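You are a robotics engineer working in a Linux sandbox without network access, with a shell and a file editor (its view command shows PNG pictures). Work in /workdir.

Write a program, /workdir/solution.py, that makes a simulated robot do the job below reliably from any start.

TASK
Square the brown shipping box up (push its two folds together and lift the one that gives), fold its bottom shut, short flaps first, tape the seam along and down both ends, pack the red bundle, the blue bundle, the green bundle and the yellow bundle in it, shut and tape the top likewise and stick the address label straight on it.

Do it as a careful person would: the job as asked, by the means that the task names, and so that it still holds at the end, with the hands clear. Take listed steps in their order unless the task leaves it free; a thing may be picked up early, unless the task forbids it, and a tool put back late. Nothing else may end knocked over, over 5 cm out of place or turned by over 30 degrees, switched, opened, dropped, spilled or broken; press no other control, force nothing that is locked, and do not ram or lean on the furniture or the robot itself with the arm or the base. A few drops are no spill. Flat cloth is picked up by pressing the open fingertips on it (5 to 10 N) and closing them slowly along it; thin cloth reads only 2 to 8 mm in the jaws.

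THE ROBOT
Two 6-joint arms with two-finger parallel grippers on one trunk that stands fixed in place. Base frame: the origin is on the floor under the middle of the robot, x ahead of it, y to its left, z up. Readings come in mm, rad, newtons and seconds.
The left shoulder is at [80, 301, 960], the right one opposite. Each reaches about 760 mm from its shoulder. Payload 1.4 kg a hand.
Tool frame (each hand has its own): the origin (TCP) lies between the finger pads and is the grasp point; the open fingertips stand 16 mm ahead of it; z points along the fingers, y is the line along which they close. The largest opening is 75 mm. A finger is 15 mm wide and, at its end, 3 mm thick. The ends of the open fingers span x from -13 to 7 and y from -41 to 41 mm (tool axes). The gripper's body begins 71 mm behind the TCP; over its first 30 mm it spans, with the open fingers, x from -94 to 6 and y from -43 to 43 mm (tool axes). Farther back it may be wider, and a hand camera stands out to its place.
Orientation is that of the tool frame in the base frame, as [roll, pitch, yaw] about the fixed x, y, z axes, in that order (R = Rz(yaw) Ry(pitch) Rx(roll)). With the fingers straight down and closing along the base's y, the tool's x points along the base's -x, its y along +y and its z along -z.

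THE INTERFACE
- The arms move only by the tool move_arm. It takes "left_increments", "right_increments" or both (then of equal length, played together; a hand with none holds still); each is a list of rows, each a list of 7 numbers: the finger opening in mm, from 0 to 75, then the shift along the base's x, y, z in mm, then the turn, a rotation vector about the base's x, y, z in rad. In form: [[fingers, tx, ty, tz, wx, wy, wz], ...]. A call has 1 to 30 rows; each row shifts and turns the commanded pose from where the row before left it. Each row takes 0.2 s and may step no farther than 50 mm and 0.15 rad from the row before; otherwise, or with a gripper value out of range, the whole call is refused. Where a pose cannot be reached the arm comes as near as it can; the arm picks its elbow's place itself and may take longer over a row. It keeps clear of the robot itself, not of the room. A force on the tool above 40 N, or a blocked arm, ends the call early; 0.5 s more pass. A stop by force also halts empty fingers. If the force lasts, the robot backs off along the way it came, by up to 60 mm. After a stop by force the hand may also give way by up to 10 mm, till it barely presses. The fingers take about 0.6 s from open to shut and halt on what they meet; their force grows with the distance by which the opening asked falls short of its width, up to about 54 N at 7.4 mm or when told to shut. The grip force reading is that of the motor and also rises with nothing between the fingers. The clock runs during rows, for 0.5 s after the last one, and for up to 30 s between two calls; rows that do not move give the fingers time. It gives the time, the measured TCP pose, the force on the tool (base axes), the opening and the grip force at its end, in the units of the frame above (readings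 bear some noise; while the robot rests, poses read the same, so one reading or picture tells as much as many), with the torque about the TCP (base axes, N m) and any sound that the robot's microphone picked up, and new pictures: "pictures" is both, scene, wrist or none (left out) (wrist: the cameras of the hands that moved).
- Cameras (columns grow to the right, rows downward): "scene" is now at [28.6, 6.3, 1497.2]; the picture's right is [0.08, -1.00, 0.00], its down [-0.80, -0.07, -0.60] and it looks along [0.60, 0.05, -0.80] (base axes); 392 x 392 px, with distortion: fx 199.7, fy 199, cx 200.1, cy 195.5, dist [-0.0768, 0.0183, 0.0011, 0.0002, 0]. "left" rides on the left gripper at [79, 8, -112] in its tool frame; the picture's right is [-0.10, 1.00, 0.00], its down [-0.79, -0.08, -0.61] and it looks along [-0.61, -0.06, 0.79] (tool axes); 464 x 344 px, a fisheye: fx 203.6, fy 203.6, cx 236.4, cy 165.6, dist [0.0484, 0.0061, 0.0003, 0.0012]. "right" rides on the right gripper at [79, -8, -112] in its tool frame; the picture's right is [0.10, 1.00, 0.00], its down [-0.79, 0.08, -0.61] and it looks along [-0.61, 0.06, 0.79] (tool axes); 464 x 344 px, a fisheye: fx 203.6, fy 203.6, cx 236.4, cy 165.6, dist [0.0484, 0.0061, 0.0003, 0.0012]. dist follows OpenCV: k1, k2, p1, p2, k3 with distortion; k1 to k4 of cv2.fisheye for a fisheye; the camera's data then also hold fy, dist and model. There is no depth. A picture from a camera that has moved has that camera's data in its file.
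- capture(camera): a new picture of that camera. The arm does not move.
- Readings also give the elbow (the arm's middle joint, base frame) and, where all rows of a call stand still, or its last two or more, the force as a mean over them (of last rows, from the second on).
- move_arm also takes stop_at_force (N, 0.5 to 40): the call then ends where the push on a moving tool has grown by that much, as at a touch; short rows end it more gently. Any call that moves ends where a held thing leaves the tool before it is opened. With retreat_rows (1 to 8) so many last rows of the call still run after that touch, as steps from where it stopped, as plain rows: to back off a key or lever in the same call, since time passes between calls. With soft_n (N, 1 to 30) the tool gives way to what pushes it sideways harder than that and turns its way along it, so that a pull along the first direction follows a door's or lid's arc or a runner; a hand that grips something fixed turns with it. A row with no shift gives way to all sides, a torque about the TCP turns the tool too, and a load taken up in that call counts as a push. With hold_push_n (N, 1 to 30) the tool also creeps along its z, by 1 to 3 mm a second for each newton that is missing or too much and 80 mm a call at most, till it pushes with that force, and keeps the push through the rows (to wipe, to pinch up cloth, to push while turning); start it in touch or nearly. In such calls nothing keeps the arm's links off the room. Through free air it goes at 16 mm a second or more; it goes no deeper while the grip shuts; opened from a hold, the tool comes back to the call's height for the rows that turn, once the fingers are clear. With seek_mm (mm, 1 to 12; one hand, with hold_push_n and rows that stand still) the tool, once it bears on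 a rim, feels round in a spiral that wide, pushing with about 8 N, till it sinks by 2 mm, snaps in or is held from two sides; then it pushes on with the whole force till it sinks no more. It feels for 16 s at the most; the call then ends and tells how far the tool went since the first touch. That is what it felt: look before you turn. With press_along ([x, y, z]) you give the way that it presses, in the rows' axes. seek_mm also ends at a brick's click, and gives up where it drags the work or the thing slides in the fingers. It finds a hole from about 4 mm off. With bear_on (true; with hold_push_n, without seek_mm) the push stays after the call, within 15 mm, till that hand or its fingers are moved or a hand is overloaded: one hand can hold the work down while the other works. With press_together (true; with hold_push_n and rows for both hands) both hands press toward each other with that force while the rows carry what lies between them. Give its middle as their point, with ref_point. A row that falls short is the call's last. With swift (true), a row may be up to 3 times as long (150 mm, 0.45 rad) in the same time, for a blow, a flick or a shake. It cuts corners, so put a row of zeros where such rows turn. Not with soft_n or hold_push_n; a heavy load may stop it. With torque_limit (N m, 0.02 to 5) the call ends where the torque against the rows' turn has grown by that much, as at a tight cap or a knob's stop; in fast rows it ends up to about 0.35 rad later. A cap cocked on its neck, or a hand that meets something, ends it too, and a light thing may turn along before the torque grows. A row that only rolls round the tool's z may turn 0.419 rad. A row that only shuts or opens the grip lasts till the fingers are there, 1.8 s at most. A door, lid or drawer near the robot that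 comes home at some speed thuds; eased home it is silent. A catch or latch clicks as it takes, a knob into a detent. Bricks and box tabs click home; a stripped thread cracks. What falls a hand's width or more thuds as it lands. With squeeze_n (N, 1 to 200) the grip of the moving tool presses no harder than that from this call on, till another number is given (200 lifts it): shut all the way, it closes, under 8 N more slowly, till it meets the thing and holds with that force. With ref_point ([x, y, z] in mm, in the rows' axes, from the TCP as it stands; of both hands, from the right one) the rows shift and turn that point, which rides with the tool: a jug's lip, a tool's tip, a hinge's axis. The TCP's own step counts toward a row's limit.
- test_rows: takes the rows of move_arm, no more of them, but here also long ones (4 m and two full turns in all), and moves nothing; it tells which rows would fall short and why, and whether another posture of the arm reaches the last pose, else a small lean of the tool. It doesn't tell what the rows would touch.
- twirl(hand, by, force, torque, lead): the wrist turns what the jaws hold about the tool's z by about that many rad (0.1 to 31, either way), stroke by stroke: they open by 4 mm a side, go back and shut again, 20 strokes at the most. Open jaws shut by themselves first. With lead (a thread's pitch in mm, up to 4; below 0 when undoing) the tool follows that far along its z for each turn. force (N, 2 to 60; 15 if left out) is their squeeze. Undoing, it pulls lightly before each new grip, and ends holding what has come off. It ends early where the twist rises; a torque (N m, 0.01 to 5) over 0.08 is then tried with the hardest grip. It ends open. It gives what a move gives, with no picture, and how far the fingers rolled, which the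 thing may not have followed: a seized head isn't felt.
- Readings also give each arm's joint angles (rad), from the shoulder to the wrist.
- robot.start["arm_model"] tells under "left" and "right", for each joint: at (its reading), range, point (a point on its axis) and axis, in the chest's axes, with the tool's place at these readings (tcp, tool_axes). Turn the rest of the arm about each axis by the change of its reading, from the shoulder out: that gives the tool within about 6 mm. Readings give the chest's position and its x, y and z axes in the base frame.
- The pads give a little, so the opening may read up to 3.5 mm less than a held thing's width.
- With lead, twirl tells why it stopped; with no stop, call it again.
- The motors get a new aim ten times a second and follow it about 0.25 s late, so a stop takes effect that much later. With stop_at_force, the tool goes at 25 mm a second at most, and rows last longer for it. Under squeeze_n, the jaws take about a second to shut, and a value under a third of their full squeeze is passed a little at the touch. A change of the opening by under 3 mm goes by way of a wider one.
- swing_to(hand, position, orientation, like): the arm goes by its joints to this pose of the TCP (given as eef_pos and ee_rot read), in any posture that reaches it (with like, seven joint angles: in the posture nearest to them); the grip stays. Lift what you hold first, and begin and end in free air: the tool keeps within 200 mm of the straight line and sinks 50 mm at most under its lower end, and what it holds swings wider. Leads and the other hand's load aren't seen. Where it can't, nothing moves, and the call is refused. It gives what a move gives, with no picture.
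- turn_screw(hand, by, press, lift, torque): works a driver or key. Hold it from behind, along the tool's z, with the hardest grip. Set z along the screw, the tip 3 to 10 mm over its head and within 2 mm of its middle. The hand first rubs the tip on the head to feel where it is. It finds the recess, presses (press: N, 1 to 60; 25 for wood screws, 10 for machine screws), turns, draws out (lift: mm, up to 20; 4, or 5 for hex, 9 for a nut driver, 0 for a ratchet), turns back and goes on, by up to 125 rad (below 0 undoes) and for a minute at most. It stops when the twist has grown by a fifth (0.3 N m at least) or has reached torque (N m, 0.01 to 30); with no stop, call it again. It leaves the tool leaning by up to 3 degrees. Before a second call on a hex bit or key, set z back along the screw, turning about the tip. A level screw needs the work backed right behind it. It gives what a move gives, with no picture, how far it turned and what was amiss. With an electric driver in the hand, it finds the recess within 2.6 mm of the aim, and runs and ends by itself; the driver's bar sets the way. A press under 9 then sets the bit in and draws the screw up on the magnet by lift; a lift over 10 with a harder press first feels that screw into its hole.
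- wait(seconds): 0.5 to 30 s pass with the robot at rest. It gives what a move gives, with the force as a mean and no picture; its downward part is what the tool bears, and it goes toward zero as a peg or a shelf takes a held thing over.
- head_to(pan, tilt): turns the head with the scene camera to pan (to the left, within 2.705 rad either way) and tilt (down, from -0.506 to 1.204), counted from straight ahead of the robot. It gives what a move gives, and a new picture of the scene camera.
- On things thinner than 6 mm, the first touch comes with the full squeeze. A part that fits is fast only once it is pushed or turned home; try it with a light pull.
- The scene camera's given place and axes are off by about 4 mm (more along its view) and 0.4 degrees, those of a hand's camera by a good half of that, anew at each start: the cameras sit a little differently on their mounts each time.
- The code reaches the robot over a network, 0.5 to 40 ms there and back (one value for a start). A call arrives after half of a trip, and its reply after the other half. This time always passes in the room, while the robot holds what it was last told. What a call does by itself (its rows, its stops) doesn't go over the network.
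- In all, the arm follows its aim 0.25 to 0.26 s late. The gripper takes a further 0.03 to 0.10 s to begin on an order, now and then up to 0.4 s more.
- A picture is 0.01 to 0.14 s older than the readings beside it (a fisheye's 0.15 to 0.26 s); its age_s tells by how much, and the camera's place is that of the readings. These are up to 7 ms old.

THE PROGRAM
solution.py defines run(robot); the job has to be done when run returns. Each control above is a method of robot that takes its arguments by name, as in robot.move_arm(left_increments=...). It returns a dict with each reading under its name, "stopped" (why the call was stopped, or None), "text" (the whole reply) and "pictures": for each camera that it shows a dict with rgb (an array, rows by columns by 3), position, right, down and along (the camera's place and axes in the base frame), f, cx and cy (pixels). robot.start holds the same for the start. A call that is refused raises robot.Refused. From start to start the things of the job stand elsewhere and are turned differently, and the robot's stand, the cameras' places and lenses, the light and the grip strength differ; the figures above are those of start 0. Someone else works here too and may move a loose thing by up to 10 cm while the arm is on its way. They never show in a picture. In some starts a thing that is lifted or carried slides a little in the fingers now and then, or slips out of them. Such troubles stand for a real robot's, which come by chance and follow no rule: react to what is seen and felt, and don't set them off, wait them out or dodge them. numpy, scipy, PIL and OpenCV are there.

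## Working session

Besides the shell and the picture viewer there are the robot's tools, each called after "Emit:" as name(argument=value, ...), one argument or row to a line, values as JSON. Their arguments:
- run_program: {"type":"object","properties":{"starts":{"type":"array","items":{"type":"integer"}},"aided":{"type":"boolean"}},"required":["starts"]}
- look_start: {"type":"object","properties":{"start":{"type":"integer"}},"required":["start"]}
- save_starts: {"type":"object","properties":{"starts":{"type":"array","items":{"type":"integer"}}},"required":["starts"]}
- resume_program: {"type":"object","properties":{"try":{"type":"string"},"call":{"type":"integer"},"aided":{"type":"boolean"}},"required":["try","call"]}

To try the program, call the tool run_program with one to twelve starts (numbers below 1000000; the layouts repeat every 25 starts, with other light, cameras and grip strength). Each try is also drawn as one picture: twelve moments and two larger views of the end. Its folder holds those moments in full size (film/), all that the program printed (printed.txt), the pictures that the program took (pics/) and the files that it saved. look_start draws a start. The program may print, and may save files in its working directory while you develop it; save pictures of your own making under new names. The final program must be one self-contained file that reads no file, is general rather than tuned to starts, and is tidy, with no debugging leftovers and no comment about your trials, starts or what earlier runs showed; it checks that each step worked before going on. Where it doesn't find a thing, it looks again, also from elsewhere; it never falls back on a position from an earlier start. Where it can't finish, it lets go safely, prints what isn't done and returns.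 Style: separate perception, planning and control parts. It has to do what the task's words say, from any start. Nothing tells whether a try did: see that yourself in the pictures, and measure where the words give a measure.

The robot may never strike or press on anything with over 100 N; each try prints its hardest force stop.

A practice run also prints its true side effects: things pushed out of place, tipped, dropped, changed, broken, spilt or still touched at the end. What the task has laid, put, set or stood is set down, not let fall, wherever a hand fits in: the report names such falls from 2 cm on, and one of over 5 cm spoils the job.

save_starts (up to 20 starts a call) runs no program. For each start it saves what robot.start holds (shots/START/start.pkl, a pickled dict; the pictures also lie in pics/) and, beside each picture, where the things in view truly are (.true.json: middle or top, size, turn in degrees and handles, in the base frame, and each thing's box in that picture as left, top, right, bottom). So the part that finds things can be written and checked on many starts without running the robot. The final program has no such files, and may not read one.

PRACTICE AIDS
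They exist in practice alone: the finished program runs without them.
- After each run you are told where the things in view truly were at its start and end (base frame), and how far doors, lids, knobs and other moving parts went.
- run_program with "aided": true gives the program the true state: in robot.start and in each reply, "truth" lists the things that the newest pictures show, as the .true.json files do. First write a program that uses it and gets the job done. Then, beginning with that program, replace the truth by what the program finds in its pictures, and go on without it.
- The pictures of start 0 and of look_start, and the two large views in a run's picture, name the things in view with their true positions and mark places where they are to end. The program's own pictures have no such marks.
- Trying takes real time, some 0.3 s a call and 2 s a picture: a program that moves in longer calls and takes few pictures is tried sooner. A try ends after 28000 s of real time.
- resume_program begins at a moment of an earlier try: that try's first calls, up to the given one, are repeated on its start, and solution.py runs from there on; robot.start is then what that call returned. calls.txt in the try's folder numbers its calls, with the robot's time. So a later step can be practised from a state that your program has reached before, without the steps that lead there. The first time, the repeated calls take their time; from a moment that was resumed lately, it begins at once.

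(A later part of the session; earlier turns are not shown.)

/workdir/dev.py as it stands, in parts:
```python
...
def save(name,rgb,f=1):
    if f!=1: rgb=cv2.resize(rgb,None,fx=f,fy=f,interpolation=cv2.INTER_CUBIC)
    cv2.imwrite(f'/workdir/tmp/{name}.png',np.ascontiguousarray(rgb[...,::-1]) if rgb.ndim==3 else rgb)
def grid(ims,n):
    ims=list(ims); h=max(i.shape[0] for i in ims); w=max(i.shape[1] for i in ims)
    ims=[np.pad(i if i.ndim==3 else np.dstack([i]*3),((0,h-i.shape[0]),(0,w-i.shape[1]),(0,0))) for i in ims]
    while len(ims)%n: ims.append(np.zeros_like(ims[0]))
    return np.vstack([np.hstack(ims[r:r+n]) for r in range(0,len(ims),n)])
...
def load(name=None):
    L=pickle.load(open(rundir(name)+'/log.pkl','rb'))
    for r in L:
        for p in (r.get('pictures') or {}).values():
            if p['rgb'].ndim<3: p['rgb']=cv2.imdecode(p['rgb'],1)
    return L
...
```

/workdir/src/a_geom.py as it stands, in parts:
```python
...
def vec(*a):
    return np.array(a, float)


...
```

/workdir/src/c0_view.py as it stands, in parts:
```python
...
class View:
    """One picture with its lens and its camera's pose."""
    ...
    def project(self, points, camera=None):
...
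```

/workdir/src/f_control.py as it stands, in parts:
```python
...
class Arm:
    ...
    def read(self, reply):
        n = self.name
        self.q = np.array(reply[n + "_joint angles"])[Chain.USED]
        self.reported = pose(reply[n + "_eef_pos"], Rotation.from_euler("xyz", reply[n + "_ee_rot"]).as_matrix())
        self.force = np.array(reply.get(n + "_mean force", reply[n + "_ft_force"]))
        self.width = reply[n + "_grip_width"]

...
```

```bash
cd /workdir && ls && wc -l src/*.py && tail -n 8 runs/065_*/out.txt
```

```text
bak
brief.py
dev.py
dry.py
ed.py
exp
fake.py
fake_eyes.py
fit.py
fk.sh
fkall.sh
flapsat.py
jb.py
jerr.py
lab.py
labq.py
lagq.py
lane.py
legs.py
lid.py
lifts.py
mc.sh
mcs.sh
mk.py
old
out.sh
outs.sh
p_.py
part.sh
percept.py
percept2.py
pics
relayout.py
runs
seen.py
shots
show.py
solution.py
src
stance.py
start0
tmp
trace.py
wall.py
zoom.py
   193 src/a_geom.py
   190 src/b_things.py
   128 src/c0_view.py
   149 src/c1_match.py
    97 src/c2_calib.py
   124 src/c3_eyes.py
   164 src/d_planning.py
   176 src/e0_handling.py
   131 src/e1_box.py
   207 src/e2_top.py
   261 src/f_control.py
   203 src/g0_handling.py
   521 src/g1_job.py
  2544 total
==> runs/065_start0/out.txt <==
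== 0 looking the table over [0] t=0
drop 11 21 [ 529.8 -223.1  993.9] [-0.3 -0.6 -0.7] [-0.5 -0.5  0.7]
[69] t=109.4 fallen: 
    blue tape gun centre=[492.0, -210.0, 778.0] size=[307.0, 125.0, 58.0] yaw=-101.0 tilt=4 foot_top_z=[738.0, 817.0] stale=1
[[494.0, -115.0, 784.0]]
END call 69 real 203 cpu 18

==> runs/065_start11/out.txt <==
== 0 looking the table over [0] t=0
drop 18 33 [ 491.3 -394.5 1001.7] [-0.5  0.7 -0.5] [-0.8 -0.2  0.6]
[64] t=106.2 fallen: box[460.0, 10.0, 746.0] yaw-90.0 tilt2
    blue tape gun centre=[503.0, -228.0, 836.0] size=[307.0, 125.0, 58.0] yaw=78.0 tilt=90 foot_top_z=[682.0, 991.0] stale=1
[[493.0, -278.0, 916.0]]
END call 64 real 216 cpu 19

==> runs/065_start12/out.txt <==
== 0 looking the table over [0] t=0
drop 12 18 [ 569.5 -196.6 1024.1] [-0.2 -0.5 -0.8] [-0.6 -0.6  0.5]
[70] t=112.1 fallen: box[431.0, 75.0, 742.0] yaw-65.0 tilt0
    blue tape gun centre=[613.0, -214.0, 769.0] size=[307.0, 125.0, 58.0] yaw=-121.0 tilt=180 foot_top_z=[740.0, 798.0] stale=1
[[676.0, -143.0, 769.0]]
END call 70 real 218 cpu 20

==> runs/065_start2/out.txt <==
== 0 looking the table over [0] t=0
drop 17 23 [ 511.5 -159.9 1151.1] [ 0.  -0.4 -0.9] [-0.6 -0.8  0.3]
  [63] ! heard: thud
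[67] t=107.8 fallen: 
    blue tape gun centre=[564.0, -273.0, 789.0] size=[307.0, 125.0, 58.0] yaw=118.0 tilt=90 foot_top_z=[676.0, 903.0] stale=1
[[608.0, -356.0, 772.0]]
END call 67 real 211 cpu 17

==> runs/065_start31/out.txt <==
    ~~~~~~~~~~~~~~~^^^^^^^^^^^^^^^^^^^^^^^^^^^
  File "solution.py", line 1795, in travel
    self.play({arm: list(zip(track[1:])) for arm, track in stage.items()}, rest=1)
    ~~~~~~~~~^^^^^^^^^^^^^^^^^^^^^^^^^^^^^^^^^^^^^^^^^^^^^^^^^^^^^^^^^^^^^^^^^^^^^
  File "solution.py", line 1730, in play
    raise Trouble(f"the robot stopped a move ({stopped})")
<run_path>.Trouble: the robot stopped a move (stopped in row 10 (right hand): the held thing left the tool; the commanded pose is now the measured one)
END call 42 real 127 cpu 16

==> runs/065_start36/out.txt <==
== 0 looking the table over [0] t=0
drop 21 33 [ 511.2 -339.9  989.3] [-0.6  0.5 -0.7] [-0.8 -0.3  0.5]
[64] t=106.2 fallen: box[460.0, 10.0, 746.0] yaw-90.0 tilt2
    blue tape gun centre=[452.0, -214.0, 837.0] size=[307.0, 125.0, 58.0] yaw=140.0 tilt=92 foot_top_z=[681.0, 992.0] stale=1
[[491.0, -247.0, 917.0]]
END call 64 real 215 cpu 18

==> runs/065_start6/out.txt <==
== 0 looking the table over [0] t=0
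drop 19 32 [ 498.3 -359.4 1021.3] [-0.6  0.6 -0.6] [-0.8 -0.3  0.5]
[65] t=109.4 fallen: box[460.0, 60.0, 746.0] yaw-90.0 tilt2
    blue tape gun centre=[500.0, -268.0, 795.0] size=[307.0, 125.0, 58.0] yaw=120.0 tilt=91 foot_top_z=[677.0, 913.0] stale=1
[[545.0, -349.0, 774.0]]
END call 65 real 199 cpu 18

==> runs/065_start8/out.txt <==
== 0 looking the table over [0] t=0
drop 7 19 [ 577.3 -253.   903.7] [ 0.  -0.9 -0.4] [-0.4 -0.3  0.9]
[69] t=106.1 fallen: box[440.0, 46.0, 743.0] yaw-63.0 tilt1
    blue tape gun centre=[596.0, -304.0, 769.0] size=[307.0, 125.0, 58.0] yaw=-86.0 tilt=0 foot_top_z=[740.0, 798.0] stale=1
[[572.0, -212.0, 769.0]]
END call 69 real 192 cpu 17
```

```bash
cd /workdir; cat exp/drop.py; cat show.py
```

```text
def drop(job):
    R=np.random.default_rng(int(abs(PROXY.start['left_eef_pos'][0])*10+abs(PROXY.start['right_eef_pos'][1])*1000))
    rig,a=job.rig,job.right
    job.take_gun()
    box=Carton(job.plan.taping_feet[0][0],upper=Carton.AJAR,lower=[Carton.OPEN,Carton.SHUT][R.integers(2)])
    goal=box.foot@shifted(rolling(box,-168,20,78),(0,-60,0))@a.grasp
    track=route(a,a.aimed,a.solve(goal),job.scene.blocks('box')+[p.at(box.foot) for p in box.parts])
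    if track is None: track=route(a,a.aimed,a.solve(goal),job.scene.blocks())
    n=int(len(track)*R.uniform(.3,.75))
    rig.play({a:list(zip(track[1:n]))}); G=a.pose@inv(a.grasp); print('drop',n,len(track),G[:3,3],G[:3,0],G[:3,2])
    rig.jaws({a:21},rows=5); job.release(a,40); job.let_go(); snap('fallen'); tell('blue tape gun'); print(PROXY.truth['blue tape gun']['handles'])
def main(P):
    job=jobrun(P,0,0); drop(job)
# usage: show.py [run] [cols] [scale] [call numbers...]  -> tmp/a.png, montage of tagged pictures
exec(open('/workdir/dev.py').read())
a=sys.argv[1:]+['']*3; L=load(a[0] if a[0] not in('','-') else None); sel=[int(x) for x in a[3:] if x]; ims=[]
for r in L:
    if (r['n'] in sel) if sel else 'tag' in r:
        for c,p in r['pictures'].items():
            if c=='scene':
                v=View(p); u=v.project(vec(450,0,850)); k=p['f']*.58
                im=cv2.warpAffine(p['rgb'],np.float32([[k/232,0,u[0]-k],[0,k/232,u[1]-k*172/232]]),(464,344),flags=cv2.INTER_CUBIC|cv2.WARP_INVERSE_MAP)
            else: im=p['rgb'][::-1,::-1].copy()
            cv2.putText(im,f"{r['n']} {r.get('tag','')}",(4,14),0,.5,(255,255,0)); ims.append(im)
save('a',grid(ims,int(a[1] or 3)),float(a[2] or 1))
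```

```bash
cd /workdir && cat > tmp/m.py <<'E'
exec(open('/workdir/dev.py').read())
ims=[]
for s in (0,2,6,8,11,12,36):
    L=load(f'065_start{s}')
    for r in L:
        if r.get('tag')=='fallen':
            p=r['pictures']['scene']; v=View(p); u=v.project(vec(500,-150,800)); k=p['f']*.58
            im=cv2.warpAffine(p['rgb'],np.float32([[k/232,0,u[0]-k],[0,k/232,u[1]-k*172/232]]),(464,344),flags=cv2.INTER_CUBIC|cv2.WARP_INVERSE_MAP)
            cv2.putText(im,str(s),(4,14),0,.5,(255,255,0)); ims.append(im)
save('a',grid(ims,3),1)
E
python3 tmp/m.py
```

```text
(no output)
```

View /workdir/tmp/a.png

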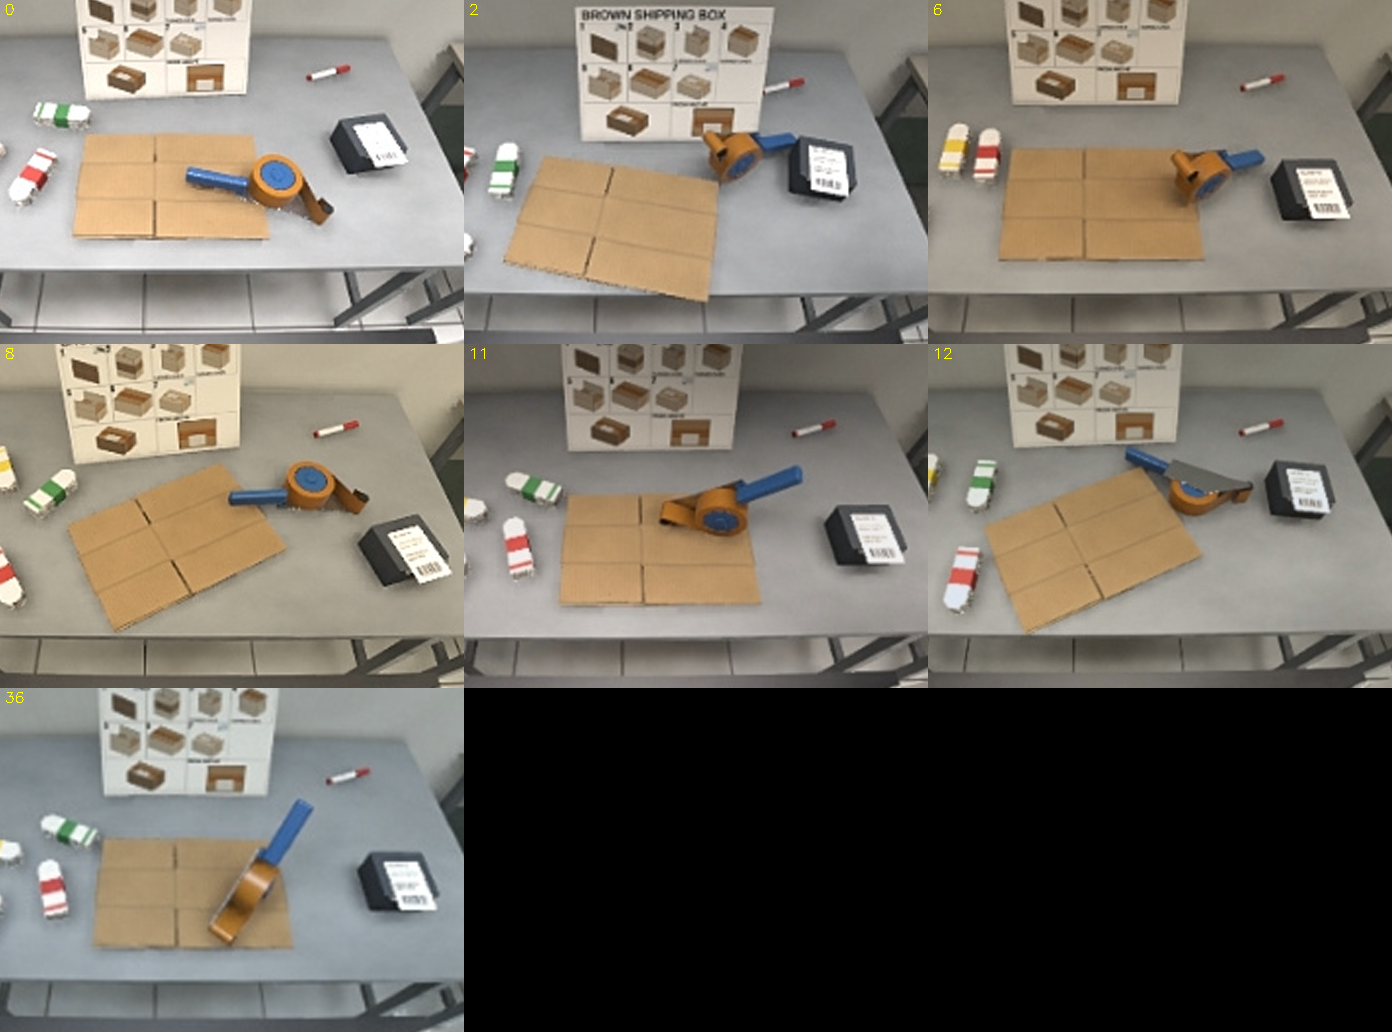

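```bash
cd /workdir && cat src/a_geom.py src/b_things.py
```

```text
"""Square up a shipping box, shut and tape its bottom, pack four bundles, shut and tape its top, label it."""
import math
from contextlib import suppress
from functools import cached_property, lru_cache, partial
from itertools import product

import cv2
import numpy as np
from scipy.spatial.distance import cdist
from scipy.spatial.transform import Rotation

# ============================================================================
# Geometry
# ============================================================================
EX, EY, EZ = np.eye(3)
rad = math.radians
deg = math.degrees


def vec(*a):
    return np.array(a, float)


def unit(v):
    v = np.asarray(v, float)
    return v / np.linalg.norm(v)


def rot(v):
    return cv2.Rodrigues(np.array(v, float))[0]


def rotvec(R):
    return Rotation.from_matrix(R).as_rotvec()


def rx(a):
    return rot(EX * rad(a))


def ry(a):
    return rot(EY * rad(a))


def rz(a):
    return rot(EZ * rad(a))


def bearing(v):
    """Which way a vector points over the floor, in degrees."""
    return deg(math.atan2(v[1], v[0]))


def pose(p=(0, 0, 0), R=None):
    T = np.eye(4)
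    T[:3, 3] = p
    if R is not None:
        T[:3, :3] = R
    return T


def inv(T):
    return pose(-T[:3, :3].T @ T[:3, 3], T[:3, :3].T)


def apply(T, p):
    """Points of the frame T (or of each of several frames) in the outer frame."""
    origin = T[:3, 3] if T.ndim == 2 else T[:, None, :3, 3]
    return np.asarray(p, float) @ np.swapaxes(T[..., :3, :3], -1, -2) + origin


def nudged(T, x, y, yaw):
    """T, slid over the table and turned on the spot."""
    return pose(T[:3, 3] + (x, y, 0), rz(yaw) @ T[:3, :3])


def shifted(T, d):
    return pose(T[:3, 3] + d, T[:3, :3])


def placed(point, R, local):
    """The pose with axes R that puts its own point `local` at `point`."""
    return pose(np.asarray(point, float) - R @ np.asarray(local, float), R)


def aim(z, x):
    """Tool axes with the fingers along z and the camera side toward x."""
    z = unit(z)
    y = unit(np.cross(z, x))
    return np.column_stack([np.cross(y, z), y, z])


def blend(A, B, s):
    w = rotvec(B[:3, :3] @ A[:3, :3].T)
    return pose(A[:3, 3] + s * (B[:3, 3] - A[:3, 3]), rot(w * s) @ A[:3, :3])


def between(A, B, count):
    return [blend(A, B, s) for s in np.linspace(0, 1, count)]


def gap(A, B):
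    """Distance (mm) and angle (rad) between two poses."""
    return (float(np.linalg.norm(A[:3, 3] - B[:3, 3])),
            float(np.linalg.norm(rotvec(B[:3, :3] @ A[:3, :3].T))))


def near(A, B, distance, angle):
    return bool(np.less(gap(A, B), (distance, angle)).all())


def wrap(a, period=360.0):
    return (a + period / 2) % period - period / 2


def lattice(xs, ys, zs):
    return np.stack(np.meshgrid(xs, ys, zs, indexing="ij"), -1).reshape(-1, 3).astype(float)


class Chain:
    """Kinematics of one arm, from the robot's own description. Takes single values or stacks of them."""
    USED = [0, 1, 3, 4, 5, 6]

    def __init__(self, model, chest):
        at, points, axes = (np.array(model[k])[self.USED] for k in ("at", "point", "axis"))
        self.lo, self.hi = np.array(model["range"])[self.USED].T
        self.lo[2] = 0.34  # the robot won't stretch its elbow any farther
        self.sense = np.sign(axes[0, 2])
        self.base = vec(*points[0, :2], points[1, 2]) + chest
        self.shoulder = np.linalg.norm(points[1, :2] - points[0, :2])
        self.upper, self.fore = np.linalg.norm(points[2:4] - points[1:3], axis=1)
        self.crank = at[1] + at[2] - math.acos((points[3, 2] - points[2, 2]) / self.fore)
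        wrist = points[4] + axes[4] * (axes[4] @ (points[3] - points[4]))
        self.knuckle = np.linalg.norm(wrist - points[3])
        self.tcp = np.array(model["tool_axes"]) @ (model["tcp"] - wrist) * (1, 0, 1)

    def forward(self, q):
        """Tool pose, and a point on and the direction of each joint axis."""
        q = np.moveaxis(np.asarray(q, float), -1, 0)[..., None]
        out = np.cos(q[0]) * EX + self.sense * np.sin(q[0]) * EY
        side = np.cos(q[0]) * EY - self.sense * np.sin(q[0]) * EX

        def leaning(angle):
            return np.sin(angle) * out + np.cos(angle) * EZ

        pitch = q[1] + q[2] + q[3]
        ahead, under = leaning(pitch), leaning(pitch + np.pi / 2)
        z = np.sin(q[4]) * ahead + self.sense * np.cos(q[4]) * side
        across = np.sin(q[4]) * side - self.sense * np.cos(q[4]) * ahead
        c, s = np.cos(q[5]), self.sense * np.sin(q[5])
        R = np.stack([c * under + s * across, c * across - s * under, z], -1)
        links = [0 * out, self.shoulder * out, self.upper * leaning(q[1]),
                 self.fore * leaning(q[1] + q[2] - self.crank), self.knuckle * ahead, 0 * out]
        points = self.base + np.cumsum(np.stack(links, -2), -2)
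        T = np.zeros(R.shape[:-2] + (4, 4))
        T[..., :3, :3], T[..., :3, 3], T[..., 3, 3] = R, points[..., 5, :] + R @ self.tcp, 1
        axes = [self.sense * EZ + 0 * out, side, side, side, self.sense * under, self.sense * z]
        return T, points, np.stack(axes, -2)

    def inverse(self, T):
        """Joint angles, elbow up, for a tool pose. They lie out of range if it can't be reached."""
        x, z = T[..., :3, 0], T[..., :3, 2]
        wrist = T[..., :3, 3] - T[..., :3, :3] @ self.tcp - self.base
        turn = np.arctan2(wrist[..., 1], wrist[..., 0])

        def in_plane(v):
            c, s = np.cos(turn), np.sin(turn)
            return v[..., 2] + 1j * (c * v[..., 0] + s * v[..., 1]), c * v[..., 1] - s * v[..., 0]

        (z_in, z_side), (x_in, x_side) = in_plane(z), in_plane(x)
        pitch = np.angle(-z_in) + np.pi
        span = in_plane(wrist)[0] - 1j * self.shoulder - self.knuckle * np.exp(1j * pitch)
        c = (np.abs(span) ** 2 - self.upper ** 2 - self.fore ** 2) / (2 * self.upper * self.fore)
        bend = np.arccos(np.clip(c, -1, 1)) - np.sqrt(2 * np.maximum(c - 1, 0))
        bent = np.maximum(bend, self.lo[2] - self.crank)
        lean = np.angle(span / (self.upper + self.fore * np.exp(1j * bent)))
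        swivel = np.arccos(np.clip(self.sense * z_side, -1, 1))
        roll = np.arctan2(self.sense * x_side, np.sin(swivel) * (x_in * np.exp(-1j * pitch)).imag)
        return np.stack([self.sense * turn, lean, bend + self.crank, pitch - lean - bent - self.crank, swivel, roll], -1)

    def within(self, q, margin=0.0):
        margins = margin * vec(1, 1, 2.5, 1, 1, 1)
        return np.clip(q, self.lo + margins, self.hi - margins)

    def slack(self, q):
        """How far (rad) the joints stay inside their ranges. A nearly straight elbow's last bit gives little reach."""
        bend = q[..., 2] - self.crank
        stretch = bend * np.abs(bend) - (self.lo[2] - self.crank) ** 2
        spare = np.minimum(q - self.lo, self.hi - q)
        spare[..., 2] = np.minimum(stretch, self.hi[2] - q[..., 2])
        return spare.min(-1)


# ============================================================================
# Shapes of the things (mm)
# ============================================================================
TABLE = 740.0
BUNDLES = ("red", "blue", "green", "yellow")
NAMES = {"box": "box", "gun": "tape gun", "feeder": "label feeder", **{c: c + " bundle" for c in BUNDLES}}
HANDS = ("left", "right")
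OPEN, SHUT = 75.0, 0.0              # of the jaws
EASE = np.zeros(3)                  # no push
DOWN = aim(-EZ, -EX)                # tool axes with the fingers straight down
TIP = vec(0, 0, 16)                 # between the fingertips, in the tool frame
NAIL = vec(6, 0, 16)                # the fingertips' edge on the camera side
KNUCKLE = vec(-13, 0, 16)           # and on the other side
RIGHT_NAIL = NAIL - EY * OPEN / 2
GRIPPING = 34                       # degrees; fingertips that lean farther than this on a surface slide over it
ROLLER = vec(235, -30, 0)           # in the tape gun's frame: origin in the handle, x toward the head


class Block:
    """A cuboid part of a thing."""
    UNIT = lattice((-1, 1), (-1, 1), (-1, 1))

    def __init__(self, place, size, colour=None):
        self.place = pose(place) if len(place) == 3 else place
        self.half, self.colour = np.asarray(size, float) / 2, colour

    def at(self, frame):
        return type(self)(frame @ self.place, 2 * self.half, self.colour)

    def corners(self):
        return apply(self.place, self.UNIT * self.half)

    def filling(self, spacing=18):
        points = apply(self.place, lattice(*(np.linspace(-h, h, 2 + int(2 * h / spacing)) for h in self.half)))
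        return np.vstack([self.corners(), points[self.distance(points) < 0.1]])

    def excess(self, local):
        return np.abs(local) - self.half

    def distance(self, points):
        d = self.excess(apply(inv(self.place), points))
        return np.sqrt((np.maximum(d, 0) ** 2).sum(-1)) + np.minimum(d.max(-1), 0)


class Drum(Block):
    """A round part, with its axis along z."""
    UNIT = np.array([(math.cos(a), math.sin(a), z) for a in np.arange(20) * np.pi / 10 for z in (-1, 1)])

    def excess(self, local):
        return np.stack([np.hypot(local[..., 0], local[..., 1]), np.abs(local[..., 2])], -1) - self.half[1:]


def bundle_parts(colour):
    return [Block((0, 0, 0), (135, 45, 34)), *(Block((0, y, 0), (38, 0, 34), colour) for y in (-22.5, 22.5)),
            Block((-9, 0, 17), (117, 43, 0), "white"), Drum((45, 0, 17), (44, 44, 0), "white"),
            Block((0, 0, 17), (38, 45, 0), colour), Block((-57, 0, 17), (7, 40, 0), colour)]


LABEL = Block((0, 0, 0), (114, 76, 0), "white")
LEAFLET = Block(pose(R=ry(29)) @ pose((0, 0, 151.5)), (0, 422, 303))
PARTS = {
    "table": [Block((360, 0, -25), (720, 1300, 50))],
    "leaflet": [LEAFLET],
    "feeder": [Block((27, 0, -38), (118, 120, 74), "dark"), LABEL, Block((-45, 0, -38), (20, 72, 74))],
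    "label": [Block((5, 0, -12), (104, 76, 28))],       # as it droops from the jaws
    "gun": [Block((135, -20, -27), (230, 25, 4)), Block((225, -15, 0), (25, 40, 54)), Drum(ROLLER, (24, 24, 54)),
            Drum((129, 27, 0), (110, 110, 48), "orange"), Drum((129, 27, 25), (76, 76, 2), "blue"),
            Block((0, 0, 0), (122, 22, 32), "blue")],
    **{colour: bundle_parts(colour) for colour in BUNDLES},
}
BODY = [Block((40, 0, 760), (250, 870, 200)), Drum((-45, 0, 1200), (70, 70, 700))]


class Carton:
    """The box, in the frame of its foot on the table. Its middle has x along the seam, z toward the upper flaps."""
    LENGTH, WIDTH, HEIGHT, FLAP, CARD = 248.0, 178.0, 102.0, 86.0, 4.0
    OPEN, AJAR, SHUT = (0, 0, 0, 0), (88, 88, 51, 51), (90, 90, 90, 90)   # flaps at +x, -x, +y, -y
    HINGES = [pose(R=rz(turn)) @ pose((out, 0, up))
              for turn, out, up in ((0, 122, 47), (180, 122, 47), (90, 87, 51), (-90, 87, 51))]
    LYING = ry(-90) @ rz(-90)       # on a long wall, with the z end toward the robot
    FLAT = 2.0                      # the angle between the walls at a fold, before squaring

    def __init__(self, foot, stance=np.eye(3), shear=90.0, upper=OPEN, lower=OPEN):
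        self.foot, self.stance, self.shear, self.upper, self.lower = foot, stance, shear, upper, lower
        panels = [p.at(pose(R=stance)) for p in self.panels()]
        height = -min(p.corners()[:, 2].min() for p in panels)
        self.parts = [p.at(pose(EZ * height)) for p in panels]
        self.middle = pose(EZ * height, stance)
        self.lid = self.middle @ pose(EZ * (self.HEIGHT + self.CARD) / 2)      # the middle of the shut upper face
        self.yaw, self.upright = bearing(foot[:3, 0]), abs(stance[2, 2]) > 0.9

    def changed(self, **changes):
        fields = {k: getattr(self, k) for k in ("foot", "stance", "shear", "upper", "lower")}
        return Carton(**{**fields, **changes})

    def bent(self, k, angle):
        return self.changed(upper=(*self.upper[:k], angle, *self.upper[k + 1:]))

    def panels(self):
        lean = rz(self.shear - 90)
        for k, hinge in enumerate(self.HINGES):
            out = hinge[:3, 0]
            inside = pose(120 * out, lean @ hinge[:3, :3]) if k < 2 else pose(lean @ out * 85, hinge[:3, :3])
            wall, span = inside @ pose(EX * self.CARD / 2), (174 if k < 2 else 244)
            yield Block(wall, (self.CARD, span, 2 * hinge[2, 3]), "brown")
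            for end, angle in ((np.eye(3), self.upper[k]), (rx(180), self.lower[k])):
                flap = wall @ pose(R=end) @ pose(EZ * hinge[2, 3], ry(-angle)) @ pose(EZ * self.FLAP / 2)
                yield Block(flap, (self.CARD, span - 8, self.FLAP), "brown")

    def raised(self, shear):
        """The lying box at another shear, with the wall that it lies on where it is."""
        slide = 85 * (math.cos(rad(self.shear)) - math.cos(rad(shear)))
        return self.changed(foot=self.foot @ pose(EY * slide), shear=shear)

    def settled(self):
        """The same box; if it stands on an end, described from the end that is up."""
        if not self.upright:
            return self
        foot = self.foot @ pose(R=rz(wrap(bearing(self.stance[:, 0]) + 45, 180) - 45))
        ends = (self.shear, self.upper, self.lower) if self.stance[2, 2] > 0 else (180 - self.shear, self.lower, self.upper)
        return Carton(foot, np.eye(3), *ends)

    def flap(self, k, angle):
        """The frame of upper flap k when folded in by angle: z from its hinge to its rim, x outward."""
        return self.middle @ self.HINGES[k] @ pose(R=ry(-angle))


FLAT_BOX = Carton(pose(), Carton.LYING, Carton.FLAT)


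class Scene:
    """Where the things were last seen or put."""

    def __init__(self):
        self.places = {"table": pose((200, 0, TABLE + 85))}     # till it is seen: the table with all that is on it
        self.box, self.packed = None, {}                        # packed things lie in the frame of the box's foot

    def knows(self, name):
        return self.box is not None if name == "box" else name in self.places or name in self.packed

    def frame(self, name):
        if name in self.packed:
            return self.box.foot @ self.packed[name]
        return self.box.foot if name == "box" else self.places[name]

    def parts(self, name):
        return (self.box or FLAT_BOX).parts if name == "box" else PARTS[name]

    def put(self, name, place):
        if name == "box":
            self.box = (self.box or FLAT_BOX).changed(foot=place)
        else:
            self.places[name] = place

    def on_table(self, place):
        return self.only("table")[0].distance(vec(*place[:2, 3], TABLE)) < 90

    def only(self, *names):
        return [p.at(self.frame(name)) for name in names if self.knows(name) for p in self.parts(name)]

    def blocks(self, *without):
        return self.only(*(name for name in (*self.places, "box") if name not in without))


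@lru_cache(64)
def hand_outline(width):
    """Points on the fingers, the gripper's body and the camera, in the tool frame."""
    parts = []
    for s in np.linspace(0, 1, 8):
        across = vec(width / 2, width / 2 + 3 + 27 * s)
        parts.append(lattice(np.linspace(-13 - 77 * s, 6, 2 + int(6 * s)), np.r_[across, -across], [16 - 71 * s]))
    parts.append(lattice(np.linspace(-94, 6, 7), np.linspace(-45, 45, 6), [-71, -101]))
    turn = np.linspace(0, 2 * np.pi, 10, endpoint=False)
    parts += [np.c_[34 * np.cos(turn) - 44, 34 * np.sin(turn), np.full(10, z)] for z in (-118, -135)]
    parts.append(lattice([73, 97], [-14, 0, 14], [-103, -127]))
    parts.append(lattice(np.arange(10, 70, 12), [-5, 5], [-118]))
    return np.vstack(parts)


LIMB_RADII = np.r_[np.full(6, 45.0), np.full(6, 38.0), 42, 42, 36]


def limb_outline(points, axes, sense):
    """Middles of balls that fill the upper arm (the first six), the forearm and the wrist."""
    s = np.linspace(0, 1, 6, endpoint=False)[:, None]
    shoulder, elbow, knuckle, wrist = (points[..., k:k + 1, :] for k in (1, 2, 3, 4))
    motor = wrist - 45 * sense * axes[..., 4:5, :]
    return np.concatenate([shoulder + s * (elbow - shoulder), elbow + s * (knuckle - elbow), knuckle, wrist, motor], -2)
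```

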